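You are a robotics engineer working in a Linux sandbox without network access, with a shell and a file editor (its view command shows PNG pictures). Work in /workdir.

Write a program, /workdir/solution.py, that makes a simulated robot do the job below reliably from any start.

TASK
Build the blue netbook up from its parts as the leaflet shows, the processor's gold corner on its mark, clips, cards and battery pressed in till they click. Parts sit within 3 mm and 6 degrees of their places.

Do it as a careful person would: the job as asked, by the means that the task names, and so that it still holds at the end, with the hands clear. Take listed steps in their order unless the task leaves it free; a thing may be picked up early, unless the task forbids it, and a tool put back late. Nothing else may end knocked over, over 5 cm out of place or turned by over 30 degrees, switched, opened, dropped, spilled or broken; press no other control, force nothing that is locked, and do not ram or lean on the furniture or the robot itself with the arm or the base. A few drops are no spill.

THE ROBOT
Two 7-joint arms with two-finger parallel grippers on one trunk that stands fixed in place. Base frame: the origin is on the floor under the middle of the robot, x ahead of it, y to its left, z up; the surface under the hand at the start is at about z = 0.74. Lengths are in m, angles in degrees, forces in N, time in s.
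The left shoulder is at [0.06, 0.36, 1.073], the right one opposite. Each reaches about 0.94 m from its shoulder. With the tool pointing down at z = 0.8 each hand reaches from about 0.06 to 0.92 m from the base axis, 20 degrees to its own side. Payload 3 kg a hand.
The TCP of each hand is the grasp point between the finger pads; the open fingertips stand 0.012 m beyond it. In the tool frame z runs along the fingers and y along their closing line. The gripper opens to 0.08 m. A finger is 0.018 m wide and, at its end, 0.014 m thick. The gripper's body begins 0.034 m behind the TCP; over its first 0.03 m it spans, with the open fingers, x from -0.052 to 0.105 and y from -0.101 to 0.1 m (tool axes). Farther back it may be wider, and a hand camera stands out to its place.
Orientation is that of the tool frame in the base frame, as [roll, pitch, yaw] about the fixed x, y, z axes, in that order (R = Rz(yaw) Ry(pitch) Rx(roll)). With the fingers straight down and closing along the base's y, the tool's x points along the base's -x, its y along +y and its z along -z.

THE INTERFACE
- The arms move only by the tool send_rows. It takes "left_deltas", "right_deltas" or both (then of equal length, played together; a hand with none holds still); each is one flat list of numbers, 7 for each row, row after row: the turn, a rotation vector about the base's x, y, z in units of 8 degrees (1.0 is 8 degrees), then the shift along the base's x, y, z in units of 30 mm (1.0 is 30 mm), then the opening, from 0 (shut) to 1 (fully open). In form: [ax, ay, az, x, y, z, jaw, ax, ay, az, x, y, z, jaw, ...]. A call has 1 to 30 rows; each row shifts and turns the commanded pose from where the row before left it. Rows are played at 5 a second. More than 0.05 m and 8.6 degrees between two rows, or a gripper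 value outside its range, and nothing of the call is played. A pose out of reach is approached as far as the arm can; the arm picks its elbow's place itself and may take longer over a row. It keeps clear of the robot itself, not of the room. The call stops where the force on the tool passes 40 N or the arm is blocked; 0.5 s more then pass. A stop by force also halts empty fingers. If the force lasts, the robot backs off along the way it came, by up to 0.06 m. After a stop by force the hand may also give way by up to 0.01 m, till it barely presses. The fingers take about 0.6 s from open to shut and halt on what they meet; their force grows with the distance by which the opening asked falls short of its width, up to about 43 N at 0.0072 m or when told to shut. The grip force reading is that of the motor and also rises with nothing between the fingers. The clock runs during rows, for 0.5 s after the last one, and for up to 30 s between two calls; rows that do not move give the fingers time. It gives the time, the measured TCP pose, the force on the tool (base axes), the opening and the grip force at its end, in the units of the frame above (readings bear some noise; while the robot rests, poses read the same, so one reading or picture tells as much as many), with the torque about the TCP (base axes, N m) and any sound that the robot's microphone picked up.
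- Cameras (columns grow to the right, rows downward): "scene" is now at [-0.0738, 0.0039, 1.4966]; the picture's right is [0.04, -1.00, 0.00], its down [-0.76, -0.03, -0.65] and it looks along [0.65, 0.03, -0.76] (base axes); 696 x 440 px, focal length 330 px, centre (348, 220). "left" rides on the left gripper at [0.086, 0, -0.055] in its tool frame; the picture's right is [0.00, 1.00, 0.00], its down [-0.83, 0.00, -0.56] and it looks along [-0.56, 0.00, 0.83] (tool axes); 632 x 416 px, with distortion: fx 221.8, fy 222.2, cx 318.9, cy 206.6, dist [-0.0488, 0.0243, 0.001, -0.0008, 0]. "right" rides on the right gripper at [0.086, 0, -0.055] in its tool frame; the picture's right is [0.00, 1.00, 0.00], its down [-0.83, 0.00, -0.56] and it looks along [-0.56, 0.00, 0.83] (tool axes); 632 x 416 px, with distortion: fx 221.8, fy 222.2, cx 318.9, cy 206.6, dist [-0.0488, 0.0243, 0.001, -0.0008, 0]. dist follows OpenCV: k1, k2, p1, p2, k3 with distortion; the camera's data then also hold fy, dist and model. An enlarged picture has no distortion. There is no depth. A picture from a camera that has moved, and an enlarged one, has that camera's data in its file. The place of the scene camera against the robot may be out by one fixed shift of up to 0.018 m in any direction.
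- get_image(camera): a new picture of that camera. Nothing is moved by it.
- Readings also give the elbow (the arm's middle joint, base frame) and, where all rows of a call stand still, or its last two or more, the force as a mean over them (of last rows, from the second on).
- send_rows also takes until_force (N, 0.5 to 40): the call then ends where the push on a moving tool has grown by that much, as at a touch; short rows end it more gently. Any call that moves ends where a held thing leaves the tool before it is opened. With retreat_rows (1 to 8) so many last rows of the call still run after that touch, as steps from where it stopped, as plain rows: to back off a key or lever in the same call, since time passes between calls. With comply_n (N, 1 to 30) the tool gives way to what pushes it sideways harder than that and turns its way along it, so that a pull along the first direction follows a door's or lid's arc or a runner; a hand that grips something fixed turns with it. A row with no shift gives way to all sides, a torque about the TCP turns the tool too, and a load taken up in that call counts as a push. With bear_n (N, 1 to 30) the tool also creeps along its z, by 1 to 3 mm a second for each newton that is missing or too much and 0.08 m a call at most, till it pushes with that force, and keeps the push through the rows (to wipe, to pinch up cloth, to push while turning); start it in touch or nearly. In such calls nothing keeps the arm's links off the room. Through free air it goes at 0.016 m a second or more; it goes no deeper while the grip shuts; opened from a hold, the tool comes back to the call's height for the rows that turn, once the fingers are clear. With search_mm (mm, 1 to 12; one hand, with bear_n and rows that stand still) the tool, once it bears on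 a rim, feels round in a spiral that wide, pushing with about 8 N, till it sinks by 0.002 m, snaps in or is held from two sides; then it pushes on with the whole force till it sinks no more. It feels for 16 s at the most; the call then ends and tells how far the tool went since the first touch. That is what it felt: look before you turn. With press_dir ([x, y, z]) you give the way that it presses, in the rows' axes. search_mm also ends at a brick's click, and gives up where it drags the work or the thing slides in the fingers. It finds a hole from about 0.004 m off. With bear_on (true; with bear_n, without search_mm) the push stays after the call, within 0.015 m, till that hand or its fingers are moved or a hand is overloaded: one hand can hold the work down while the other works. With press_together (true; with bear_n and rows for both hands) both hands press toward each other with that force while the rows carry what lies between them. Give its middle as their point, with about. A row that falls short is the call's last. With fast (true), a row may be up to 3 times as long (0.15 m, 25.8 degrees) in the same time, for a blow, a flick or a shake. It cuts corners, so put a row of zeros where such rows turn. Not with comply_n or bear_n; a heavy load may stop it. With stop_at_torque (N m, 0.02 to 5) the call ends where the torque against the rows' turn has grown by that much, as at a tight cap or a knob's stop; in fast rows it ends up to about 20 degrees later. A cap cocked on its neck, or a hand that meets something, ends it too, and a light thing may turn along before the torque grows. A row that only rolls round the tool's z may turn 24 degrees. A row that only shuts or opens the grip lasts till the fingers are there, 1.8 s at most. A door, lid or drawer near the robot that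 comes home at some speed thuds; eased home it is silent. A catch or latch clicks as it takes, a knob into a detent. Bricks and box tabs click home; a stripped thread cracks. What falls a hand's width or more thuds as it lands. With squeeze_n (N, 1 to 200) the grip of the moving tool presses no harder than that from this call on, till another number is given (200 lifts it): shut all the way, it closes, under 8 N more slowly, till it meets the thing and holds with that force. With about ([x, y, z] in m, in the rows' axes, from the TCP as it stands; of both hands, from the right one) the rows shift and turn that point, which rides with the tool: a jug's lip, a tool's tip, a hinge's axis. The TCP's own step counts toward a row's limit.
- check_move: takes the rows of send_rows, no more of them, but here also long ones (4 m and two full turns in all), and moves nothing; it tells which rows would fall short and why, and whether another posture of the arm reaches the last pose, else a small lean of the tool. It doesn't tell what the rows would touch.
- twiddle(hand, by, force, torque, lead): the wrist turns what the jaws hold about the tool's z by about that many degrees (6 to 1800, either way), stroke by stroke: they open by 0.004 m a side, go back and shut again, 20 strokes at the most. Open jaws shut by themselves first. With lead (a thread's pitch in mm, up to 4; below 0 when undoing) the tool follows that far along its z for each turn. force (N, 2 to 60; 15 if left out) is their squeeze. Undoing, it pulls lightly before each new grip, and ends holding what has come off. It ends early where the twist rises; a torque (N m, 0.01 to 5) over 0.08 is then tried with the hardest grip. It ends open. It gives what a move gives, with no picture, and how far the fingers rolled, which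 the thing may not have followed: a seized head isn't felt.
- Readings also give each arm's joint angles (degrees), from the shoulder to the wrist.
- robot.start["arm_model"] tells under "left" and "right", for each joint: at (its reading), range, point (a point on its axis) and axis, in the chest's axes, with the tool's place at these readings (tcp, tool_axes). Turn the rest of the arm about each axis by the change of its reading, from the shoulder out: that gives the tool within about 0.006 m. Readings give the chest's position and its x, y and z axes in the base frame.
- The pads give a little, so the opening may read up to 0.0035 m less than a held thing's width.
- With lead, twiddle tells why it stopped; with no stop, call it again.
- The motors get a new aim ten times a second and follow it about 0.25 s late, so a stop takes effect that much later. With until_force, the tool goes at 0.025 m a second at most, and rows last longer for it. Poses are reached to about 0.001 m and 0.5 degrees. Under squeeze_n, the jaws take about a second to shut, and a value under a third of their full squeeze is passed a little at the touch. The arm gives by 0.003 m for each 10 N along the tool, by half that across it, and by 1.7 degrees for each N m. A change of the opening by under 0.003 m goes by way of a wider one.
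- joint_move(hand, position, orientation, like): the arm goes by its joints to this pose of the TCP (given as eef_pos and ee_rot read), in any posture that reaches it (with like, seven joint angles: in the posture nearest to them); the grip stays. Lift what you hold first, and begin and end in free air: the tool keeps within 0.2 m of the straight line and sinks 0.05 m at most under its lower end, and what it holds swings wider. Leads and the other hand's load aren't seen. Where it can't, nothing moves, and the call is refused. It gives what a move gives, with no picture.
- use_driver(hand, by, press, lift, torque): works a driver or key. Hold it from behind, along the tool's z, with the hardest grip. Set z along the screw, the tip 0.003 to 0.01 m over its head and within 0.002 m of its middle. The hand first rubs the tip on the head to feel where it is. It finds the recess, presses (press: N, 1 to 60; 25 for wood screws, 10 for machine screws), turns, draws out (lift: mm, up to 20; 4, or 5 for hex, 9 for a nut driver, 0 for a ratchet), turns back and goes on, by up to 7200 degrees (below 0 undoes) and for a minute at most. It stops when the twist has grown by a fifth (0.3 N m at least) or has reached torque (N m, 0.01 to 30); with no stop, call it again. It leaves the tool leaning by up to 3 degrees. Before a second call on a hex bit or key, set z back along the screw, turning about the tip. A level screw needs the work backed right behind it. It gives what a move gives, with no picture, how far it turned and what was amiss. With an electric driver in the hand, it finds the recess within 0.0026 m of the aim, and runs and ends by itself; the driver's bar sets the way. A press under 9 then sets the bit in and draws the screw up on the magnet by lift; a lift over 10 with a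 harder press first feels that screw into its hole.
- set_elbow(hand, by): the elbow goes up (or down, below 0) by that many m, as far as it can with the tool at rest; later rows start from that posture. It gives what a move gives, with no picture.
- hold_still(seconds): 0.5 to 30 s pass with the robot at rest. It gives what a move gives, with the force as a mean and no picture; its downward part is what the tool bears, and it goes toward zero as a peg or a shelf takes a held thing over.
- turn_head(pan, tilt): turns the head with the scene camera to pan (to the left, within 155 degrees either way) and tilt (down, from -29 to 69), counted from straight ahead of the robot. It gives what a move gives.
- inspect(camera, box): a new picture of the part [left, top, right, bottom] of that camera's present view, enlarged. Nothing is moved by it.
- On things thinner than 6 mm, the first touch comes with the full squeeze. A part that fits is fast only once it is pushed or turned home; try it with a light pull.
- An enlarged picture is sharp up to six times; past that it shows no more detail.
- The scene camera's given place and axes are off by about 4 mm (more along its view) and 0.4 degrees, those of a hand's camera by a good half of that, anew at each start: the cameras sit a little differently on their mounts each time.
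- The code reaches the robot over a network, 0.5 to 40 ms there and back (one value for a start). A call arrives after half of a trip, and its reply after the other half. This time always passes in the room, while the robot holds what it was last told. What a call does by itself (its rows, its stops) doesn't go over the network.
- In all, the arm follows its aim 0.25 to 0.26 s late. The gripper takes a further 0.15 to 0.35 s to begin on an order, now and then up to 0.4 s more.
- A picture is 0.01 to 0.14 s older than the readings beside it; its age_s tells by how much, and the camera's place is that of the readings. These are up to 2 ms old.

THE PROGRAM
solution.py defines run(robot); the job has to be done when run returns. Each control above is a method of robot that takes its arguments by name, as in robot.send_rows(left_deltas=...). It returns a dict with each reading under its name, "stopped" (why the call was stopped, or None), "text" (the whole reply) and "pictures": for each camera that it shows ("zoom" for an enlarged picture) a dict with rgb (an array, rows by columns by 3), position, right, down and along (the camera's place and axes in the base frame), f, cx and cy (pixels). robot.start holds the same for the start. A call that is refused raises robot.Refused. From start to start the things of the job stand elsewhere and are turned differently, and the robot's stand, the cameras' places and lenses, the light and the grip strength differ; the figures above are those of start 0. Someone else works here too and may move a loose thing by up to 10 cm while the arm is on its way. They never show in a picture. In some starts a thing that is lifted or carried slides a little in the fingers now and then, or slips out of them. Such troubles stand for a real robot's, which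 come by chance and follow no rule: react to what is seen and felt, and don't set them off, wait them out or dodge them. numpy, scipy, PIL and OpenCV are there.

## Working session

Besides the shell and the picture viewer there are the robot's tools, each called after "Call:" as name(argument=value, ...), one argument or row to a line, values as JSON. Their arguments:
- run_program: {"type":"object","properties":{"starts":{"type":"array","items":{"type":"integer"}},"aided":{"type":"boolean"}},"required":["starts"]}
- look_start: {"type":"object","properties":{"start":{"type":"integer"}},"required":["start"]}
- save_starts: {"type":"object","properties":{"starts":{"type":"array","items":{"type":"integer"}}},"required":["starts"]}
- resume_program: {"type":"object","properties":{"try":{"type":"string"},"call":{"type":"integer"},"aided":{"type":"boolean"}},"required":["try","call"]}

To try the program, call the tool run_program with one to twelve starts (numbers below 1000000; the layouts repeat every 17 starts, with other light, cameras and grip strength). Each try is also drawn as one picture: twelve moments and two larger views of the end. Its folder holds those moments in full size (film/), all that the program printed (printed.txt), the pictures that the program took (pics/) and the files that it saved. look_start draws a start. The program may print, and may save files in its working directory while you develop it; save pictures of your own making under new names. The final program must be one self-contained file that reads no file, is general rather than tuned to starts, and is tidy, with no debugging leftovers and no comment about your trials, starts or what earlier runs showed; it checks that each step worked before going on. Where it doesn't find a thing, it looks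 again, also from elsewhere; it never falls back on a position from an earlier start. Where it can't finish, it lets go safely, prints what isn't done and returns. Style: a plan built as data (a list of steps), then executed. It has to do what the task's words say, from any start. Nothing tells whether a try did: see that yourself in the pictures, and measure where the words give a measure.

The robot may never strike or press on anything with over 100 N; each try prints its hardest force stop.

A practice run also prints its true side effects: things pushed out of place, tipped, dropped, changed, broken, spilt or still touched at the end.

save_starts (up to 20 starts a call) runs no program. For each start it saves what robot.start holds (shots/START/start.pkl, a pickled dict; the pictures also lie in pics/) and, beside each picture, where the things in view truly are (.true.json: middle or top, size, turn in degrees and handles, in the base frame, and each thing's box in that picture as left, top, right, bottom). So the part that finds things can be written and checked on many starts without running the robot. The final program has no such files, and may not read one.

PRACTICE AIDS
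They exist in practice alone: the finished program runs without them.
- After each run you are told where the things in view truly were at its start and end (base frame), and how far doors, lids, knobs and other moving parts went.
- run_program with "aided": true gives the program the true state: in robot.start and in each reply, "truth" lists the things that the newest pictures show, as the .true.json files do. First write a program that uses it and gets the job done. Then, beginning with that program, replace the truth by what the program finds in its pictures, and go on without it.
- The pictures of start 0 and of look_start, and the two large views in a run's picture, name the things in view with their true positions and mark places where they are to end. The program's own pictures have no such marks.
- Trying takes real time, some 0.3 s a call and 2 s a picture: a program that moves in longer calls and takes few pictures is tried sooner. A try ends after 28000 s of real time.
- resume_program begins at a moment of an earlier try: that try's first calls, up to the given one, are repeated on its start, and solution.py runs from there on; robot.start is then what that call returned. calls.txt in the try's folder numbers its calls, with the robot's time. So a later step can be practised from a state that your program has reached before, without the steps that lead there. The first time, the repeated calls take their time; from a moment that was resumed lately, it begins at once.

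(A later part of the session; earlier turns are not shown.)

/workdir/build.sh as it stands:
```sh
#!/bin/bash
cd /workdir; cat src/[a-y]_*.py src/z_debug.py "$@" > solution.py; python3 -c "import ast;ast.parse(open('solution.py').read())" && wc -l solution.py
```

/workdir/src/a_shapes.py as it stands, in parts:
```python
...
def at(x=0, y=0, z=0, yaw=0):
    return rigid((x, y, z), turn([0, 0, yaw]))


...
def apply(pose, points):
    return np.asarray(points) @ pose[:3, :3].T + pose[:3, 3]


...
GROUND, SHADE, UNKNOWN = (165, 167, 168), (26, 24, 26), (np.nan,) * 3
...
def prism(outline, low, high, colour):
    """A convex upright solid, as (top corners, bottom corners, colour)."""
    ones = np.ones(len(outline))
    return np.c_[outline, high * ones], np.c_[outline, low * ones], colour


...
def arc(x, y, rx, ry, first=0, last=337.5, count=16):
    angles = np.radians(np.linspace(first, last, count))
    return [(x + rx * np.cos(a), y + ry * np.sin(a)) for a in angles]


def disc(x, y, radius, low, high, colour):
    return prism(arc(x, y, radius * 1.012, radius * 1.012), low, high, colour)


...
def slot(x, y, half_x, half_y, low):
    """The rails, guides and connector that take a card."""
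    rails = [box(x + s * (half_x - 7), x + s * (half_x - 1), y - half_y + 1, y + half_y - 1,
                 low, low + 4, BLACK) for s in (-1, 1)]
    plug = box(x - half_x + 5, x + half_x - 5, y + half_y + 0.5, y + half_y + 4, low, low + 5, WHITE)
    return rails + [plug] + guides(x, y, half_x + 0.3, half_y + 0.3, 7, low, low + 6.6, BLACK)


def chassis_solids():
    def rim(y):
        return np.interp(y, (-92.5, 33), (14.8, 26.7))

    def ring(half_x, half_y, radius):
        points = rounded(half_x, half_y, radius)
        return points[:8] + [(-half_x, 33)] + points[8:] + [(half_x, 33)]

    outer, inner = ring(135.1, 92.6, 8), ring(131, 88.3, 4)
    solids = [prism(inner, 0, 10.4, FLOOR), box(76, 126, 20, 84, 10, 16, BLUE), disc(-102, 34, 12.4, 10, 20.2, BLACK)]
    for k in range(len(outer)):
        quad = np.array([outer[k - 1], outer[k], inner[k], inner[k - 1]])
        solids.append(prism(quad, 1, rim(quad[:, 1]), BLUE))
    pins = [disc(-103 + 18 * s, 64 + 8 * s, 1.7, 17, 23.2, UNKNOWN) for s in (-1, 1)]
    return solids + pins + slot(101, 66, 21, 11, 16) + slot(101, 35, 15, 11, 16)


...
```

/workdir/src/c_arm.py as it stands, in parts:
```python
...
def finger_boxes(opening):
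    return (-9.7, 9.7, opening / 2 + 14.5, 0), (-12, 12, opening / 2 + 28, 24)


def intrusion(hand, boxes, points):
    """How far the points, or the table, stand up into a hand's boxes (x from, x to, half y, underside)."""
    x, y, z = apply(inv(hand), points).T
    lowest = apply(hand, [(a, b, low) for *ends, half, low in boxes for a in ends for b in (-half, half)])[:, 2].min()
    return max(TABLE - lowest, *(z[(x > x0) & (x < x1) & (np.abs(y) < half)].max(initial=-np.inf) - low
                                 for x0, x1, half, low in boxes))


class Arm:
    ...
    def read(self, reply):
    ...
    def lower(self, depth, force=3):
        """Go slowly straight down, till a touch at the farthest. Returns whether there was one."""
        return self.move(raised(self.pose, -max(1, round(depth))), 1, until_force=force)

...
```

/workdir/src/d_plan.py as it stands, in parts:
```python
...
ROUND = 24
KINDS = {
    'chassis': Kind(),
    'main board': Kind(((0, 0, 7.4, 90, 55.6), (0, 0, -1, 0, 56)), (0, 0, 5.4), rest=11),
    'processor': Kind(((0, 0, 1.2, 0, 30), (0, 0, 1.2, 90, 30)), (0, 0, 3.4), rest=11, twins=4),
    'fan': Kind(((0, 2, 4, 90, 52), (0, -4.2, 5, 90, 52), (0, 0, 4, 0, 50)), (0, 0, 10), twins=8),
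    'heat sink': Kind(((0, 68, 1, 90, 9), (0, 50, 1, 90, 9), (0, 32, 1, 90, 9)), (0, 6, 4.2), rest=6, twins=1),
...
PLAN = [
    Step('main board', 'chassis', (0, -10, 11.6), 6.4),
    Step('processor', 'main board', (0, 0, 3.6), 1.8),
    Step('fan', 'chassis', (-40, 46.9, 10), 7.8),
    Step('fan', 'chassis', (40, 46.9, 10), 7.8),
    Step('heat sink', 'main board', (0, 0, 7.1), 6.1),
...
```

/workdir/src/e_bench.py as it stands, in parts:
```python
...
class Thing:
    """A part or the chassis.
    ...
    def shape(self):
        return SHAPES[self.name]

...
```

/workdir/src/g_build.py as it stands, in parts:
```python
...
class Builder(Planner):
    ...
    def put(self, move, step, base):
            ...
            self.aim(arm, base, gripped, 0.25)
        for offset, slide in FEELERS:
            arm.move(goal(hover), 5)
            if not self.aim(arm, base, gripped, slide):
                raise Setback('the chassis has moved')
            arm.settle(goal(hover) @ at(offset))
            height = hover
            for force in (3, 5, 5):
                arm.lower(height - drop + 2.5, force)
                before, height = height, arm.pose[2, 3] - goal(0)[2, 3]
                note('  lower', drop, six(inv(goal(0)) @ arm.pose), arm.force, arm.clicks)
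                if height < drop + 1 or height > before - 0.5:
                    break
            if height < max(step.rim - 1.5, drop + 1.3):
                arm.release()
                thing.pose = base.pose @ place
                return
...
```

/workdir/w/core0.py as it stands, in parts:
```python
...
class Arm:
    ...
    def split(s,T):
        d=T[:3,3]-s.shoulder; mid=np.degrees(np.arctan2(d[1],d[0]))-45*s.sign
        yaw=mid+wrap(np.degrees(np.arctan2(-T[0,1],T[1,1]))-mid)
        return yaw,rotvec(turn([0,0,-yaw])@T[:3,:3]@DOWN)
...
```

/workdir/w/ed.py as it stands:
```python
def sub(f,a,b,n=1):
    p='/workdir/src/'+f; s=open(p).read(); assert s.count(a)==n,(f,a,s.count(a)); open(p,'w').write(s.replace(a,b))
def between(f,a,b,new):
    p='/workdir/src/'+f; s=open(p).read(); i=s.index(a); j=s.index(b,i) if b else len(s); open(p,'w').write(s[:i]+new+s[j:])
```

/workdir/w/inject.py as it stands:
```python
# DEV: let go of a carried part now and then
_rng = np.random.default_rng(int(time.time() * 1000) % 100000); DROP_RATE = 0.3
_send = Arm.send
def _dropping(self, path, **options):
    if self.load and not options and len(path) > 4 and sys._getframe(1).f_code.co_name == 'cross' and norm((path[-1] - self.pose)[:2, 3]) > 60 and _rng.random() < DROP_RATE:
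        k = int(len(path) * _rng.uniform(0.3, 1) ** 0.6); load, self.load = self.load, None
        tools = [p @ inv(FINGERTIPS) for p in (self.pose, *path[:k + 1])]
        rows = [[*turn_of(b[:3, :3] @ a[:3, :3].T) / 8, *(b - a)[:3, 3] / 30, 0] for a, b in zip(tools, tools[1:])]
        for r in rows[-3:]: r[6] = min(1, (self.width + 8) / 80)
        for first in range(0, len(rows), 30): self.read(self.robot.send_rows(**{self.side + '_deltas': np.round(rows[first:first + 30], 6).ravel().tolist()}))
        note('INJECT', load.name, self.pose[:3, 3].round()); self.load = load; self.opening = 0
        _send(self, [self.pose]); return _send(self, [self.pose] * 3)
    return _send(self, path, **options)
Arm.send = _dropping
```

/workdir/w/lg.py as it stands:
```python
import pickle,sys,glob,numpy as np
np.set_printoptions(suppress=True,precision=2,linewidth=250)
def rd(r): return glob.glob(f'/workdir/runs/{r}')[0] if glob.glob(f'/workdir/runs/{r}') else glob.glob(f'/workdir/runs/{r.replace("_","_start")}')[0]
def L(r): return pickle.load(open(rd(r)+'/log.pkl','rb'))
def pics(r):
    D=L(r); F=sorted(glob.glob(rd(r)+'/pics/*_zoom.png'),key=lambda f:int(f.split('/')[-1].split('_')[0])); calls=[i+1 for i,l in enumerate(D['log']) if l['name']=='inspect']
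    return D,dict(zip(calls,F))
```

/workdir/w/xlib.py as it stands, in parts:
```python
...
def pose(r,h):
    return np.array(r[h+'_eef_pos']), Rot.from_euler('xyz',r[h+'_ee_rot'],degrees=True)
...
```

```bash
cd /workdir/w && cat cl.py; python3 cl.py 016_4 380 393
```

```text
# cl.py run first last : calls in brief
from lg import *
D=L(sys.argv[1]); a,b=map(int,sys.argv[2:4])
for i in range(a,b+1):
    l=D['log'][i-1]; r=l['reply']
    if l['name']=='inspect': print(i,'pic'); continue
    s='left' if 'left_deltas' in l['args'] or l['args'].get('hand')=='left' else 'right'; d=np.reshape(l['args'].get(s+'_deltas',[0]*7),(-1,7))
    print(i,s[0],len(d),(d[:,3:6].sum(0)*30).round(),(d[:,:3].sum(0)*8).round(),'->',(np.array(r[s+'_eef_pos'])*1000).round(),np.round(r[s+'_ee_rot']),'w%.1f'%(r[s+'_width']*1000),'J',np.round(r[s+'_joint angles']) if len(sys.argv)>4 else '',(r['stopped'] or '')[:70],r.get('heard') or '', ' '.join(x for x in r['text'].split('\n') if 'short' in x or 'reach' in x)[:200])
380 pic
381 r 4 [ -1.   1. -20.] [ 0. -0. -0.] -> [585. 170. 775.] [-180.    0.  -90.] w29.0 J    
382 r 1 [0 0 0] [0 0 0] -> [585. 170. 775.] [-180.    0.  -90.] w29.0 J    
383 pic
384 pic
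385 r 8 [ 0.  0. -8.] [0. 0. 0.] -> [585. 170. 770.] [-180.    0.  -90.] w29.0 J  stopped in row 6 (right hand): the force on the tool changed by as muc  
386 r 4 [ 0.  0. -4.] [0. 0. 0.] -> [586. 170. 770.] [-180.    0.  -90.] w29.0 J  stopped in row 4 (right hand): the force on the tool changed by as muc  
387 r 1 [0. 0. 0.] [0. 0. 0.] -> [586. 169. 770.] [-180.    1.  -90.] w34.3 J    
388 r 5 [ 0.  0. 35.] [0. 0. 0.] -> [587. 168. 805.] [-180.    1.  -90.] w32.5 J    
389 r 12 [ -67. -428.  138.] [ -1.   1. -90.] -> [ 518. -257.  944.] [ 180.   -0. -180.] w32.5 J    
390 r 1 [0 0 0] [0 0 0] -> [ 330. -500. 1003.] [ 180.    0. -180.] w32.5 J    
391 l 1 [0 0 0] [0 0 0] -> [520. 260. 942.] [180.  -0. 180.] w14.3 J    
392 l 14 [ 64. -98. -81.] [  -0.    0. -102.] -> [584. 163. 860.] [-180.    0.   77.] w14.3 J    
393 r 1 [0 0 0] [0 0 0] -> [ 330. -500. 1002.] [ 180.    0. -180.] w32.5 J    
```

```bash
cd /workdir/w && cat > t25.py <<'E'
from lg import *
import re,collections
rows=collections.defaultdict(list)
for r in sys.argv[1:]:
    D=L(r); N=[l.split() for l in open(rd(r)+'/notes.txt') if re.match(r' *\d+ +\d+ ',l)]; log=D['log']; w={'left':80,'right':80}; last={'left':1,'right':1}; t=0
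    for i,l in enumerate(log):
        if l['name']=='inspect': continue
        for s in w:
            d=l['args'].get(s+'_deltas')
            if d:
                if len(d)==7 and last[s]==0 and d[6]>0 and w[s]>5:
                    part=[n for n in N if n[2]=='STEP' and int(n[0])<=i][-1][3]
                    nx=[n for n in N if n[2]=='follow' and int(n[0])>i][:1]
                    v=[float(x) for x in re.findall(r'-?\d+\.?\d*',' '.join(nx[0][4:]))] if nx else [0,0]
                    rows[part].append('%.1f>%.1f:%.1f(%.1fs,%.1f)'%(w[s],d[6]*80,l['reply'][s+'_width']*1000,l['reply']['time_s']-t,np.hypot(*v[:2])))
                last[s]=d[-1]
            w[s]=l['reply'][s+'_width']*1000
        t=l['reply']['time_s']
for k,v in rows.items(): print(k,' '.join(v[:12]))
E
python3 t25.py 016_1 016_4 016_7 016_8 016_11 016_16
```

```text
main 54.3>57.9:60.3(1.5s,0.2) 54.7>58.3:58.2(2.1s,0.9) 54.2>57.8:58.4(1.2s,0.6) 54.2>57.8:57.3(1.2s,0.7) 54.4>58.0:58.6(1.2s,0.5) 54.4>58.0:58.4(1.2s,0.5)
processor 29.1>32.7:33.2(1.3s,0.2) 29.0>32.6:32.2(1.5s,0.6) 29.2>32.8:32.8(1.4s,0.2) 29.0>32.6:32.1(1.3s,0.2) 28.9>32.5:32.1(1.2s,0.3) 29.1>32.7:33.0(1.5s,0.0)
fan 51.2>54.8:55.0(1.2s,0.2) 48.6>52.2:52.2(1.5s,2.2) 51.2>54.8:54.8(1.3s,1.6) 51.0>54.6:54.5(1.3s,3.2) 51.5>55.1:55.4(1.4s,2.6) 51.0>54.6:55.0(1.6s,2.0) 51.1>54.7:54.5(1.2s,0.9) 41.2>44.8:46.3(1.4s,0.2) 50.9>54.5:54.4(1.3s,0.2) 49.3>52.9:53.0(1.2s,0.1) 51.1>54.7:54.7(1.3s,2.3) 51.1>54.7:54.2(1.2s,3.2)
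heat 9.3>12.9:13.1(1.3s,0.2) 9.2>12.8:13.0(1.2s,0.6) 9.2>12.8:13.0(1.3s,0.2) 9.3>12.9:13.0(1.2s,0.4) 9.1>12.7:13.0(1.2s,0.6) 9.3>12.9:13.4(1.3s,0.8)
clip 10.8>14.4:16.9(1.3s,0.3) 11.0>14.6:16.9(1.4s,1.9) 11.1>14.7:14.3(1.2s,0.3) 11.1>14.7:15.2(1.2s,0.0) 11.0>14.6:15.1(1.4s,0.1) 11.3>14.9:15.1(1.2s,0.3) 11.1>14.7:15.3(1.2s,0.2) 11.0>14.6:15.0(1.2s,0.3) 11.0>14.6:13.9(1.2s,0.4) 11.5>15.1:15.1(1.2s,1.3) 11.1>14.7:17.7(1.5s,0.4) 11.0>14.6:14.5(1.6s,1.4)
memory 29.4>33.0:33.1(1.2s,4.6) 29.4>33.0:35.0(1.3s,0.4) 29.0>32.6:34.3(1.4s,5.7) 29.1>32.7:34.1(1.4s,5.0) 28.9>32.5:34.4(1.4s,0.1) 28.9>32.5:31.8(1.2s,0.4) 29.3>32.9:33.2(1.4s,1.7) 29.3>32.9:33.6(1.4s,4.1) 29.2>32.8:37.6(1.4s,0.4) 29.2>32.8:33.2(1.3s,0.1) 29.0>32.6:34.9(1.3s,0.4) 29.2>32.8:33.1(1.5s,5.6)
wireless 20.8>24.4:24.1(1.3s,0.1) 21.1>24.7:25.3(1.4s,0.6) 21.0>24.6:24.2(1.2s,0.2) 21.1>24.7:29.5(1.4s,0.5) 21.2>24.8:25.0(1.2s,0.6) 21.0>24.6:24.1(1.4s,0.4)
storage 21.1>24.7:24.9(1.3s,0.1) 21.1>24.7:24.7(1.4s,0.4) 20.5>24.1:24.3(1.2s,0.4) 21.4>25.0:26.3(1.4s,1.1) 20.7>24.3:25.2(1.3s,0.3) 20.9>24.5:24.2(1.4s,1.0)
clock 18.9>22.5:22.8(1.2s,1.4) 18.6>22.2:21.6(1.8s,0.5) 18.9>22.5:22.6(1.4s,2.8) 18.5>22.1:23.4(1.4s,1.6) 18.5>22.1:22.4(1.4s,1.4) 18.7>22.3:22.6(1.4s,2.1)
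USB 14.4>18.0:18.5(1.4s,1.8) 24.9>28.5:28.5(1.5s,0.3) 14.3>17.9:18.4(1.2s,0.8) 14.5>18.1:18.6(1.4s,3.0) 14.1>17.7:18.3(1.4s,1.9) 24.8>28.4:30.0(1.5s,0.5) 14.2>17.8:17.7(1.3s,2.0) 14.6>18.2:18.4(1.2s,0.5)
speaker 21.0>24.6:24.0(1.3s,0.5) 27.9>31.5:33.9(1.3s,0.2) 21.3>24.9:24.7(1.4s,0.4) 28.2>31.8:31.8(1.2s,0.5) 21.0>24.6:24.3(1.5s,0.6) 21.3>24.9:25.2(1.2s,0.2) 27.8>31.4:32.0(1.3s,0.7) 21.1>24.7:24.5(1.4s,0.9) 21.1>24.7:25.0(1.4s,0.1) 27.6>31.2:33.2(1.5s,0.5) 21.4>25.0:26.9(1.3s,0.2) 21.0>24.6:24.2(1.2s,0.2)
battery 41.6>45.2:47.4(1.3s,0.0) 41.5>45.1:44.7(1.5s,2.8) 41.4>45.0:45.0(1.3s,0.0) 41.8>45.4:45.9(1.5s,0.0) 41.5>45.1:45.5(1.2s,1.9) 41.4>45.0:44.3(1.2s,1.1)
```

```bash
cd /workdir && grep -m2 " grip" runs/016_start4/notes.txt | tr -s ' '; grep -n "send_rows" runs/016_start4/calls.txt | sed -n '1,200p' | awk -F: '$1>70 && $1<95' | cut -c1-170; cat > solution.py <<'E'
import time, numpy as np
def run(robot):
    side = min(('left', 'right'), key=lambda s: robot.start[s + '_eef_pos'][2])
    w = lambda r: r[side + '_width'] * 1000
    def rows(op, n=1, dz=0, **k): return robot.send_rows(**{side + '_deltas': [0, 0, 0, 0, 0, dz / 30, op / 80] * n}, **k)
    sign = 1
    for extra, sq in ((3.6, 20), (3.6, 20), (5, 20), (5, 20), (7, 20), (7, 20), (3.6, 5), (5, 5), (3.6, 200), (7, 200)):
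        r = rows(0, squeeze_n=20); r = rows(0, 3, squeeze_n=sq); w0, t0 = w(r), r['time_s']; sign = -sign
        r = rows(w0 + extra, 1, sign * 1.0); out = [(r['time_s'] - t0, w(r) - w0)]
        for _ in range(9):
            time.sleep(0.08); r = robot.get_image(camera=side); out.append((r['time_s'] - t0, w(r) - w0) if 'time_s' in r else (0, 0))
        print(extra, sq, '%.1f' % w0, ' '.join('%.2f:%.1f' % o for o in out))
        rows(w0 + 12)
E
```

```text
 89 146 grip False -0.90 [ 0.09 1.06 -0.5 -0.1 -0.2 0.16] [ 0. 0.5 -0.1]
 129 214 grip False -0.90 [-1.05 0.42 0.6 0.4 -0.2 -0.1 ] [ 0.1 -0.1 -0.3]
71:71 84.4 s send_rows
74:74 117.3 s send_rows
77:77 123.8 s send_rows
80:80 129.4 s send_rows
83:83 136.3 s send_rows
86:86 141.3 s send_rows
87:87 142.0 s send_rows
88:88 144.3 s send_rows
89:89 145.8 s send_rows
90:90 146.9 s send_rows
91:91 147.9 s send_rows
92:92 150.0 s send_rows
93:93 150.7 s send_rows
```

Call:
resume_program(
  try="016_start4",
  call=89,
)

```text
start 4: the program ran to its end; ended at 202 s after 130 calls; force stops 0; side effects: lt board is still touched; picture: runs/017_start4/film.png
truly, at the start (base frame, m): blue netbook chassis middle [0.588, 0.1, 0.753], turned -90.0 degrees; green main board middle [0.746, 0.248, 0.758], turned -97.0 degrees; netbook processor middle [0.659, -0.108, 0.753], turned -100.0 degrees; blower fan middle [0.686, 0.457, 0.745], turned 173.0 degrees; blower fan middle [0.703, 0.292, 0.745], turned -103.0 degrees; copper heat sink middle [0.472, 0.387, 0.745], turned -89.0 degrees; purple usb board middle [0.639, -0.222, 0.755], turned -100.0 degrees; yellow clock cell middle [0.649, -0.165, 0.753], turned -100.0 degrees; grey netbook speaker middle [0.788, -0.12, 0.745], turned 179.0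 degrees; grey netbook speaker middle [0.804, -0.268, 0.745], turned -129.0 degrees; red retaining clip middle [0.458, 0.118, 0.743], turned 91.0 degrees; red retaining clip middle [0.85, -0.184, 0.743], turned 126.0 degrees; blue memory module middle [0.545, -0.098, 0.753], turned -100.0 degrees; blue memory module middle [0.529, -0.191, 0.753], turned -100.0 degrees; black storage card middle [0.602, -0.106, 0.753], turned -100.0 degrees; red wireless card middle [0.586, -0.194, 0.753], turned -100.0 degrees
truly, at the end (base frame, m): blue netbook chassis middle [0.588, 0.1, 0.753], turned -90.0 degrees; green main board middle [0.748, 0.247, 0.758], turned -97.0 degrees; netbook processor middle [0.659, -0.108, 0.753], turned -100.0 degrees; blower fan middle [0.686, 0.457, 0.745], turned 173.0 degrees; blower fan middle [0.703, 0.292, 0.745], turned -103.0 degrees; copper heat sink middle [0.472, 0.387, 0.745], turned -89.0 degrees; purple usb board middle [0.639, -0.222, 0.755], turned -100.0 degrees; yellow clock cell middle [0.649, -0.165, 0.753], turned -100.0 degrees; grey netbook speaker middle [0.788, -0.12, 0.745], turned 179.0 degrees; grey netbook speaker middle [0.804, -0.268, 0.745], turned -129.0 degrees; blue memory module middle [0.545, -0.098, 0.753], turned -100.0 degrees; blue memory module middle [0.529, -0.191, 0.753], turned -100.0 degrees; black storage card middle [0.602, -0.106, 0.753], turned -100.0 degrees; red wireless card middle [0.586, -0.194, 0.753], turned -100.0 degrees; slim netbook battery middle [0.799, 0.382, 0.745], turned 2.0 degrees; board rest middle [0.745, 0.1, 0.745], turned -90.0 degrees
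3.6 20 54.3 1.50:3.8 0.00:0.0 0.00:0.0 0.00:0.0 0.00:0.0 0.00:0.0 0.00:0.0 0.00:0.0 0.00:0.0 0.00:0.0
3.6 20 54.3 1.30:4.0 0.00:0.0 0.00:0.0 0.00:0.0 0.00:0.0 0.00:0.0 0.00:0.0 0.00:0.0 0.00:0.0 0.00:0.0
5 20 54.4 1.50:4.9 0.00:0.0 0.00:0.0 0.00:0.0 0.00:0.0 0.00:0.0 0.00:0.0 0.00:0.0 0.00:0.0 0.00:0.0
5 20 54.2 1.30:5.0 0.00:0.0 0.00:0.0 0.00:0.0 0.00:0.0 0.00:0.0 0.00:0.0 0.00:0.0 0.00:0.0 0.00:0.0
7 20 54.4 1.20:6.8 0.00:0.0 0.00:0.0 0.00:0.0 0.00:0.0 0.00:0.0 0.00:0.0 0.00:0.0 0.00:0.0 0.00:0.0
7 20 54.5 1.30:6.7 0.00:0.0 0.00:0.0 0.00:0.0 0.00:0.0 0.00:0.0 0.00:0.0 0.00:0.0 0.00:0.0 0.00:0.0
3.6 5 55.1 1.50:5.5 0.00:0.0 0.00:0.0 0.00:0.0 0.00:0.0 0.00:0.0 0.00:0.0 0.00:0.0 0.00:0.0 0.00:0.0
5 5 55.0 1.50:7.1 0.00:0.0 0.00:0.0 0.00:0.0 0.00:0.0 0.00:0.0 0.00:0.0 0.00:0.0 0.00:0.0 0.00:0.0
3.6 200 54.3 1.20:4.1 0.00:0.0 0.00:0.0 0.00:0.0 0.00:0.0 0.00:0.0 0.00:0.0 0.00:0.0 0.00:0.0 0.00:0.0
7 200 54.4 1.20:6.9 0.00:0.0 0.00:0.0 0.00:0.0 0.00:0.0 0.00:0.0 0.00:0.0 0.00:0.0 0.00:0.0 0.00:0.0
```

```bash
cd /workdir && cat > solution.py <<'E'
import time, numpy as np
def run(robot):
    side = min(('left', 'right'), key=lambda s: robot.start[s + '_eef_pos'][2])
    w = lambda r: r[side + '_width'] * 1000
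    def rows(op, n=1, dz=0, **k): return robot.send_rows(**{side + '_deltas': [0, 0, 0, 0, 0, dz / 30 / n, op / 80] * n}, **k)
    for extra, sq in ((3.6, 20), (6, 20), (10, 20), (3.6, 200)):
        out = []
        for n in (1, 1, 1, 1, 2, 2, 2, 3, 3):
            r = rows(0, squeeze_n=sq); w0, t0 = w(r), r['time_s']
            r = rows(w0 + extra, n, 2.0 * n); out.append((r['time_s'] - t0, w(r) - w0))
            rows(w0 + 12); rows(w0 + 12, n, -2.0 * n)
        print(extra, sq, '%.1f' % w0, ' '.join('%.2f:%.1f' % o for o in out))
    out = []
    for n in (1, 1, 1, 1, 2, 2, 2, 3, 3):
        r = rows(w0 + 6); t0, w1 = r['time_s'], w(r); r = rows(w1 + 5, n, 2.0 * n); out.append((r['time_s'] - t0, w(r) - w1)); rows(w0 + 12, n, -2.0 * n)
    print('free +5', ' '.join('%.2f:%.1f' % o for o in out))
E
```

```text
(no output)
```

Call:
resume_program(
  try="016_start4",
  call=89,
)

```text
start 4: the program ran to its end; ended at 347 s after 171 calls; force stops 0; side effects: none; picture: runs/018_start4/film.png
truly, at the start (base frame, m): blue netbook chassis middle [0.588, 0.1, 0.753], turned -90.0 degrees; green main board middle [0.746, 0.248, 0.758], turned -97.0 degrees; netbook processor middle [0.659, -0.108, 0.753], turned -100.0 degrees; blower fan middle [0.686, 0.457, 0.745], turned 173.0 degrees; blower fan middle [0.703, 0.292, 0.745], turned -103.0 degrees; copper heat sink middle [0.472, 0.387, 0.745], turned -89.0 degrees; purple usb board middle [0.639, -0.222, 0.755], turned -100.0 degrees; yellow clock cell middle [0.649, -0.165, 0.753], turned -100.0 degrees; grey netbook speaker middle [0.788, -0.12, 0.745], turned 179.0 degrees; grey netbook speaker middle [0.804, -0.268, 0.745], turned -129.0 degrees; red retaining clip middle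 [0.458, 0.118, 0.743], turned 91.0 degrees; red retaining clip middle [0.85, -0.184, 0.743], turned 126.0 degrees; blue memory module middle [0.545, -0.098, 0.753], turned -100.0 degrees; blue memory module middle [0.529, -0.191, 0.753], turned -100.0 degrees; black storage card middle [0.602, -0.106, 0.753], turned -100.0 degrees; red wireless card middle [0.586, -0.194, 0.753], turned -100.0 degrees
truly, at the end (base frame, m): blue netbook chassis middle [0.588, 0.1, 0.753], turned -90.0 degrees; green main board middle [0.742, 0.25, 0.758], turned -97.0 degrees; netbook processor middle [0.659, -0.108, 0.753], turned -100.0 degrees; blower fan middle [0.686, 0.457, 0.745], turned 173.0 degrees; blower fan middle [0.703, 0.292, 0.745], turned -103.0 degrees; copper heat sink middle [0.472, 0.387, 0.745], turned -89.0 degrees; purple usb board middle [0.639, -0.222, 0.755], turned -100.0 degrees; yellow clock cell middle [0.649, -0.165, 0.753], turned -100.0 degrees; grey netbook speaker middle [0.788, -0.12, 0.745], turned 179.0 degrees; grey netbook speaker middle [0.804, -0.268, 0.745], turned -129.0 degrees; blue memory module middle [0.545, -0.098, 0.753], turned -100.0 degrees; blue memory module middle [0.529, -0.191, 0.753], turned -100.0 degrees; black storage card middle [0.602, -0.106, 0.753], turned -100.0 degrees; red wireless card middle [0.586, -0.194, 0.753], turned -100.0 degrees; slim netbook battery middle [0.799, 0.382, 0.745], turned 2.0 degrees; board rest middle [0.745, 0.1, 0.745], turned -90.0 degrees
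3.6 20 54.6 1.40:4.0 1.40:3.8 1.50:3.3 1.20:3.5 1.40:3.6 1.40:3.1 1.50:3.5 1.10:3.9 1.70:5.0
6 20 54.4 1.20:6.2 1.20:6.0 1.20:6.2 1.20:5.9 1.80:5.6 1.50:5.9 0.90:6.1 1.10:6.1 1.80:6.1
10 20 54.3 1.20:10.0 1.20:10.4 1.20:9.9 1.20:10.1 1.40:9.7 1.40:10.0 1.40:10.1 1.10:10.1 1.10:10.4
3.6 200 54.0 1.20:3.2 1.30:3.2 1.20:3.8 1.20:3.8 1.40:3.7 1.40:3.3 1.40:3.8 1.10:4.0 1.10:3.3
free +5 1.20:4.9 1.30:5.0 1.20:5.1 1.20:5.6 0.90:5.1 1.40:5.1 1.40:5.0 1.20:4.9 1.10:4.9
```

```bash
cd /workdir && cat > solution.py <<'E'
import time, numpy as np
def run(robot):
    side, other = sorted(('left', 'right'), key=lambda s: robot.start[s + '_eef_pos'][2])
    w = lambda r: r[side + '_width'] * 1000
    def rows(op, n=1, dz=0, **k):
        if dz: k[other + '_deltas'] = [0, 0, 0, 0, 0, dz / 30, 0] * n
        return robot.send_rows(**{side + '_deltas': [0, 0, 0, 0, 0, 0, op / 80] * n}, **k)
    s = 1
    for extra, sq in ((3.6, 20), (5, 20), (7, 20)):
        out = []
        for n in (1, 1, 1, 1, 1, 1, 2, 2, 2, 2):
            r = rows(0, squeeze_n=sq); w0, t0 = w(r), r['time_s']; s = -s
            r = rows(w0 + extra, n, 15.0 * s); out.append((r['time_s'] - t0, w(r) - w0))
            r = robot.hold_still(seconds=0.5); out[-1] += (w(r) - w0,)
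        print(extra, sq, '%.1f' % w0, ' '.join('%.2f:%.1f/%.1f' % o for o in out))
E
```

```text
(no output)
```

Call:
resume_program(
  try="016_start4",
  call=89,
)

```text
start 4: the program ran to its end; ended at 250 s after 90 calls; force stops 0; side effects: none; picture: runs/019_start4/film.png
truly, at the start (base frame, m): blue netbook chassis middle [0.588, 0.1, 0.753], turned -90.0 degrees; green main board middle [0.746, 0.248, 0.758], turned -97.0 degrees; netbook processor middle [0.659, -0.108, 0.753], turned -100.0 degrees; blower fan middle [0.686, 0.457, 0.745], turned 173.0 degrees; blower fan middle [0.703, 0.292, 0.745], turned -103.0 degrees; copper heat sink middle [0.472, 0.387, 0.745], turned -89.0 degrees; purple usb board middle [0.639, -0.222, 0.755], turned -100.0 degrees; yellow clock cell middle [0.649, -0.165, 0.753], turned -100.0 degrees; grey netbook speaker middle [0.788, -0.12, 0.745], turned 179.0 degrees; grey netbook speaker middle [0.804, -0.268, 0.745], turned -129.0 degrees; red retaining clip middle [0.458, 0.118, 0.743], turned 91.0 degrees; red retaining clip middle [0.85, -0.184, 0.743], turned 126.0 degrees; blue memory module middle [0.545, -0.098, 0.753], turned -100.0 degrees; blue memory module middle [0.529, -0.191, 0.753], turned -100.0 degrees; black storage card middle [0.602, -0.106, 0.753], turned -100.0 degrees; red wireless card middle [0.586, -0.194, 0.753], turned -100.0 degrees
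truly, at the end (base frame, m): blue netbook chassis middle [0.588, 0.1, 0.753], turned -90.0 degrees; green main board middle [0.745, 0.249, 0.758], turned -97.0 degrees; netbook processor middle [0.659, -0.108, 0.753], turned -100.0 degrees; blower fan middle [0.686, 0.457, 0.745], turned 173.0 degrees; blower fan middle [0.703, 0.292, 0.745], turned -103.0 degrees; copper heat sink middle [0.472, 0.387, 0.745], turned -89.0 degrees; purple usb board middle [0.639, -0.222, 0.755], turned -100.0 degrees; yellow clock cell middle [0.649, -0.165, 0.753], turned -100.0 degrees; grey netbook speaker middle [0.788, -0.12, 0.745], turned 179.0 degrees; grey netbook speaker middle [0.804, -0.268, 0.745], turned -129.0 degrees; blue memory module middle [0.545, -0.098, 0.753], turned -100.0 degrees; blue memory module middle [0.529, -0.191, 0.753], turned -100.0 degrees; black storage card middle [0.602, -0.106, 0.753], turned -100.0 degrees; red wireless card middle [0.586, -0.194, 0.753], turned -100.0 degrees; slim netbook battery middle [0.799, 0.382, 0.745], turned 2.0 degrees; board rest middle [0.745, 0.1, 0.745], turned -90.0 degrees
3.6 20 54.6 1.50:4.0/4.0 1.30:3.7/3.7 1.40:5.3/8.0 1.40:5.6/3.7 1.20:3.8/3.8 1.30:3.8/3.8 1.40:3.9/3.9 1.40:3.3/3.3 1.40:3.9/3.9 1.40:3.8/3.8
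5 20 54.4 1.30:4.8/4.8 1.20:4.8/4.8 1.20:5.0/5.0 1.20:4.5/4.5 1.50:5.1/5.1 1.20:5.4/5.4 1.50:5.3/5.3 1.40:4.9/4.9 1.40:4.7/4.7 1.40:4.9/4.9
7 20 54.4 1.20:7.1/7.1 1.20:6.9/6.9 1.20:7.3/7.3 1.20:9.1/7.2 1.20:7.1/7.1 1.20:7.2/7.2 1.40:9.0/7.3 1.40:6.7/6.7 1.40:9.0/6.9 1.50:8.9/6.8
```

```bash
cd /workdir/w && export OMP_NUM_THREADS=1 && python3 - <<'E'
from ed import *
s=open('/workdir/src/a_shapes.py').read()
if 'for x, y, top in pins' not in s:
    sub('a_shapes.py','''    pins = [disc(-103 + 18 * s, 64 + 8 * s, 1.7, 17, 23.2, UNKNOWN) for s in (-1, 1)]
    return solids + pins + slot(101, 66, 21, 11, 16) + slot(101, 35, 15, 11, 16)''','''    pins = [(-121, 56, 23.2), (-85, 72, 23.2), *((x, 26.1, 17.8) for x in (-62, -18, 18, 62)),
            *((x, -66, 17.8) for x in (-124, -86, 86, 124))]
    solids += [prism(arc(x, y, 1.7, 1.7, 0, 300, 6), top - 6.2, top, UNKNOWN) for x, y, top in pins]
    return solids + slot(101, 66, 21, 11, 16) + slot(101, 35, 15, 11, 16)''')
E
cat > t26.py <<'E'
from dev import *
ch=Thing('chassis',at(0,0,740),True); things=[ch]
for st in PLAN:
    base=next(t for t in things if t.name==st.base); pose=base.pose@at(*st.seat)
    pts=np.vstack([apply(t.pose,t.shape.points) for t in things]); out=[]
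    for g in KINDS[st.part].grips:
        for spin in ((0,45,90,135) if KINDS[st.part].turns==ROUND else (0,)):
            out.append('%s%s: '%(g[3]+spin,'' if len(out)<9 else '')+'/'.join('%.1f'%max(0,intrusion(pose@at(yaw=spin)@at(*g[:3],g[3]),finger_boxes(g[4]+gap),pts)) for gap in (2.6,5,7,9,12)))
    print('%-14s rim %.1f '%(st.part,st.rim),'   '.join(out)); things.append(Thing(st.part,pose,True))
E
python3 t26.py; python3 ov.py 016_4 p384 p383
```

```text
main board     rim 6.4  90: 0.0/0.0/0.0/0.0/0.0   0: 0.0/0.0/0.0/0.0/0.0
processor      rim 1.8  0: 0.6/0.6/0.6/0.6/0.6   90: 2.2/2.2/2.2/2.2/2.2
fan            rim 7.8  90: 0.0/0.0/0.0/0.0/0.0   90: 0.0/0.0/0.0/0.0/0.0   0: 4.2/12.7/12.7/12.7/12.7
fan            rim 7.8  90: 8.6/8.6/8.6/8.6/8.6   90: 1.0/1.0/7.6/7.6/7.6   0: 4.2/12.7/12.7/12.7/12.7
heat sink      rim 6.1  90: 0.3/0.3/0.3/0.3/0.3   90: 0.3/0.3/0.3/0.3/0.3   90: 0.3/0.3/0.3/0.3/0.3
clip           rim 4.5  0: 0.0/0.0/0.0/0.0/0.0   45: 1.0/1.0/1.0/1.0/1.0   90: 1.0/1.0/1.0/1.0/1.0   135: 1.0/1.0/1.0/1.0/1.0
clip           rim 4.5  0: 0.0/0.0/0.0/0.0/0.0   45: 1.0/1.0/1.0/1.0/1.0   90: 1.0/1.0/1.0/1.0/1.0   135: 1.0/1.0/1.0/1.0/1.0
memory module  rim 2.6  0: 1.9/1.9/1.9/1.9/1.9   90: 10.0/10.0/10.0/10.0/10.0
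memory module  rim 2.6  0: 1.9/1.9/1.9/1.9/1.9   90: 10.0/10.0/10.0/10.0/10.0
wireless card  rim 2.6  0: 0.7/0.7/0.7/0.7/0.7   90: 6.4/6.4/6.4/6.4/6.4
storage card   rim 2.6  0: 6.4/6.4/6.4/6.4/6.4   90: 6.4/6.4/6.4/6.4/6.4
clock cell     rim 2.2  0: 1.4/1.4/1.4/1.4/1.4   45: 1.4/1.4/4.4/4.4/4.4   90: 1.4/1.4/1.4/7.9/7.9   135: 1.4/1.4/1.4/1.4/1.4
USB board      rim 6.2  90: 2.5/6.0/6.0/6.0/6.0   0: 9.4/9.4/9.4/9.4/9.4
speaker        rim 7.8  0: 0.7/0.7/0.7/0.7/0.7   90: 3.1/3.1/3.1/3.1/3.1
speaker        rim 7.8  0: 0.7/0.7/0.7/0.7/0.7   90: 3.1/3.1/3.1/3.1/3.1
battery        rim 4.5  0: 2.0/5.7/5.7/5.7/5.7   0: 2.0/2.0/2.0/5.7/5.7
```

View /workdir/w/a.png

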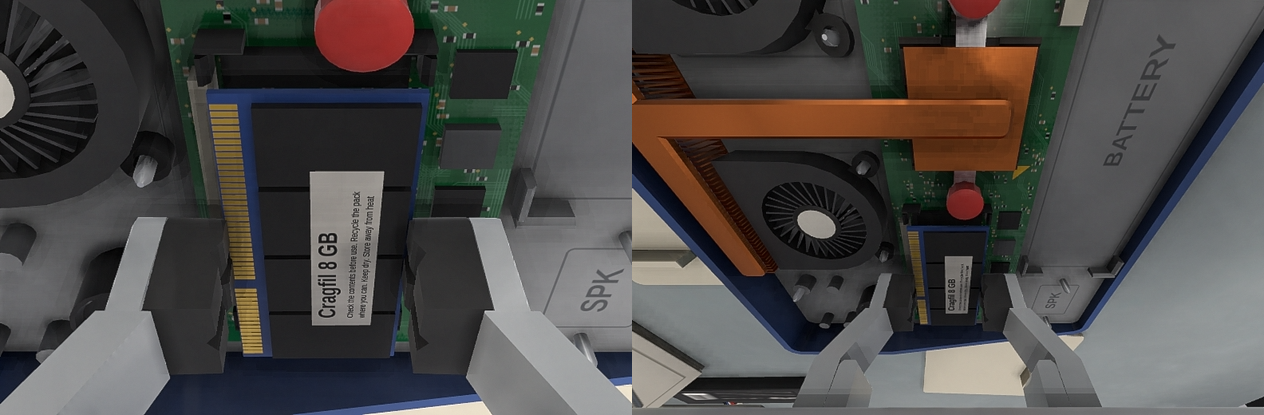

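```bash
cd /workdir/w && for p in speaker storage USB clock battery fan; do echo == $p; for r in ../runs/016_*; do awk -v p=$p '/STEP/{on=index($0,"STEP " p)>0} on' $r/notes.txt | grep -E " move|lower| seat" | tr -s ' ' | sed 's/\[ /[/g' | awk '{ if ($3=="move") {printf "\n%s %s %s %s p%s l%s:", $4,$7,$9,$10,$11,$13} else if ($3=="lower") printf " L%s@%s",$4,$7; else {n=index($0,"["); printf " S%s", substr($0,n,index($0,"]")-n+1)} }'; done; echo; done
```

```text
== speaker

right 0, 0, 22) p0.00 l0.70: L0.40@3.88 L0.40@0.28 S[0.36 -0.17 -0.29 -0.57 0.45 -0.16]
right 0, 90, 30) p8.00 l1.72: L1.72@2.52 S[-0.06 -0.25 -0.01 -0.84 0.01 0.16]
right 0, 0, 22) p0.00 l0.70: L0.70@0.66 S[-0.09 -0.22 -0.38 -1.35 -0.15 -0.25]
right 0, 90, 30) p15.00 l2.13: L2.13@2.64 S[-0.03 0.28 -0.14 -0.55 0.01 0.11]
right 0, 0, 22) p8.00 l0.61:
right 0, 0, 22) p0.00 l0.70: L0.70@6.2 L0.70@1.5 S[0.5 0.08 -0.11 0.13 -0.4 -0.05]
right 0, 0, 22) p0.00 l0.70: L0.10@-0.03 S[0.42 0.04 0.22 -0.12 -0.24 0.21]
right 0, 0, 22) p8.00 l0.61: L0.38@7.2 L0.38@0.65 S[-0.25 0.02 -0.43 1.08 -0.02 -0.18]
right 0, 90, 30) p8.00 l1.72: L1.72@2.59 L1.72@2.49 S[0.65 -0.19 -0.05 -0.03 -0.29 0.23]
right 0, 0, 22) p0.00 l0.70: L0.70@0.67 S[-0.28 0.17 -0.6 -0.89 0.57 -0.01]
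right 0, 0, 22) p22.00 l0.13: L0.13@0.98 S[0.08 0.2 -0.6 -0.17 -0.69 -0.25]
right 0, 90, 30) p8.00 l1.72: L1.50@2.42 S[0.12 -0.02 -0.21 -0.57 0.43 -0.07]
right 0, 0, 22) p8.00 l0.61: L0.30@0.32 S[0.86 0.16 0.13 -0.27 -0.11 0.23]
== storage

right 0, 0, 22) p0.00 l6.40: L5.80@5.99 S[0.03 -0. 0.65 2.28 0.07 -0.3 ]
right 0, 0, 22) p0.00 l6.40: L6.40@6.41 S[-0.29 0.11 1.01 2.19 0.11 -0.21]
right 0, 0, 22) p0.00 l6.40: L6.30@6.74 S[-0.08 0.12 1.44 2.66 -0.82 1.2 ]
right 0, 0, 22) p0.00 l6.40: L6.40@7.16 S[-0.03 -0.03 0.74 2.54 -0.17 0.07]
right 0, 0, 22) p0.00 l6.40: L6.40@7.24 S[-0.12 0.47 0.67 2.31 0.3 -0.1 ]
right 0, 0, 22) p0.00 l6.40: L5.90@6.42 S[-0.23 0.33 1.21 2.02 -0.11 -0.43]
== USB

right 0, 90, 15.2) p0.00 l2.50: L2.50@2.34 S[0.53 -0.06 -0.56 0.32 0.1 -0.11]
left 0, 90, 15.2) p15.00 l0: L0@-0.14 S[0.2 -0.54 -0.61 0.67 0.09 -0.12]
right 0, 90, 15.2) p15.00 l0: L0@0.15 S[0.13 0.41 0.59 0.88 0.25 0.13]
left 0, 90, 15.2) p0.00 l2.50: L2.50@2.5 S[-0.24 -0.17 -0.52 0.47 0.22 -0.26]
right 0, 90, 15.2) p0.00 l2.50: L2.50@2.64 S[0.55 0.23 -0.13 0.16 0.44 -0.08]
right 0, 90, 15.2) p15.00 l0: L0@-0.13 S[0.18 0.23 -1.07 -0.29 -0.6 -0.12]
== clock

right 0, 0, 20) p0.00 l1.40: L1.40@3.01 L1.40@3.01 L1.40@1.75 S[0.2 0.56 -0.6 0.35 -0.49 0. ]
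right 0, 0, 20) p8.00 l1.31: L1.24@1.96 S[0.54 0.48 -0.72 -0.3 -1.14 0. ]
right 0, 0, 20) p0.00 l1.40: L0.90@1.83 S[-0.2 0.32 0.38 0.63 -1.1 0. ]
right 0, 0, 20) p8.00 l1.31: L0.54@0.83 S[0.46 0.26 -0.58 -0.26 0.4 0. ]
right 0, 0, 20) p0.00 l1.40: L1.40@3.37 L1.40@3.37 L1.40@2.41 S[0.16 0.03 -0.42 0.2 1.19 0. ]
right 0, 0, 20) p8.00 l1.31: L0.90@3.66 L0.90@3.67 L0.90@0.37 S[-0.47 -0.25 -0.91 -0.15 0.18 0. ]
== battery

left 0, 0, 42) p22.00 l0: L0@2.57 L0@1.12 L0@-0.18
left 0, 0, 42) p15.00 l0.26: L0.26@3.47 L0.26@2.09 L0.26@1.9 S[-0.24 -0.6 1.28 1.94 -0.01 -0.05]
left 0, 0, 42) p8.00 l0.16: L0.16@1.41 L0.16@-0.44 S[-0.62 0.09 1.85 3.62 0.53 -0.22]
left 0, 0, 42) p8.00 l0.16: L0.16@3.5 L0.16@1.58 L0.16@0.69 S[-0.14 -0.72 0.19 1.58 0.11 -0.09]
left 0, 0, 42) p8.00 l0.16: L0.16@3.42 L0.16@2.01 L0.16@-0.23
right 0, 0, 42) p0.00 l0.22: L0.22@0.59
== fan

left 2, 90, 52) p0.00 l0: L0@0.29 S[0.35 0.44 -0.41 0.28 0.06 -0.22]
left -4.2, 90, 52) p0.00 l1.00:
left 0, 0, 50) p0.00 l4.22: L4.22@4.78 S[0.12 -0.45 -0.41 -0.63 -0.25 0.12]
left 2, 90, 52) p0.00 l0: S 
left 2, 90, 52) p0.00 l0: L0@-0.1 S[0.72 0.36 -1.08 0.42 -0.87 -1.23]
left -4.2, 90, 52) p0.00 l1.00: L0.60@0.41 S[-0.61 0.13 -0.68 0.37 -0.03 0.72]
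left 2, 90, 52) p0.00 l0: L0@0.01 S[0.66 0.23 0.66 -0.3 0.04 -0.84]
left -4.2, 90, 52) p0.00 l1.00: L1.00@1.1 S[-0.49 0.3 0.21 -0.57 -0.03 0.29]
left 2, 90, 52) p0.00 l0: L0@8.04 L0@6.84 L0@0.64 S[0.5 0.18 -0.63 0.37 0.08 -0.72]
left -4.2, 90, 52) p0.00 l1.00: L0.70@3.57 L0.70@0.37 S[-0.56 0.18 -0.51 0.3 0.01 0.91]
left 2, 90, 52) p0.00 l0: L0@-0.02 S[0.63 0.07 -0.38 0.46 -0.06 -0.87]
left -4.2, 90, 52) p0.00 l1.00: L1.00@1.28 S[-0.65 0.04 -0.34 -0.42 -0.33 0.76]
left 2, 90, 52) p0.00 l0: L0@0.21 S[0.07 0.46 -0.72 0.72 0.13 0.4 ]
left -4.2, 90, 52) p0.00 l1.00: L0.50@6.97 L0.50@0.17 S[0.01 0.22 -0.75 -0.33 -0.81 -0.23]
```

```bash
cd /workdir/w && python3 - <<'E'
from ed import *
sub('a_shapes.py',"(x, 26.1, 17.8)","(x, 26.1, 19)"); sub('a_shapes.py',"(x, -66, 17.8)","(x, -66, 19)")
sub('g_build.py',"arm.lower(height - drop + 2.5, force)","arm.lower(height - drop + (2.5 if drop < 1 else 0), force)")
E
sed -i 's/DROP_RATE = 0.3/DROP_RATE = 0.25/' inject.py; cd .. && cp -r src old/src3 && ./build.sh w/inject.py
```

```text
1520 solution.py
```

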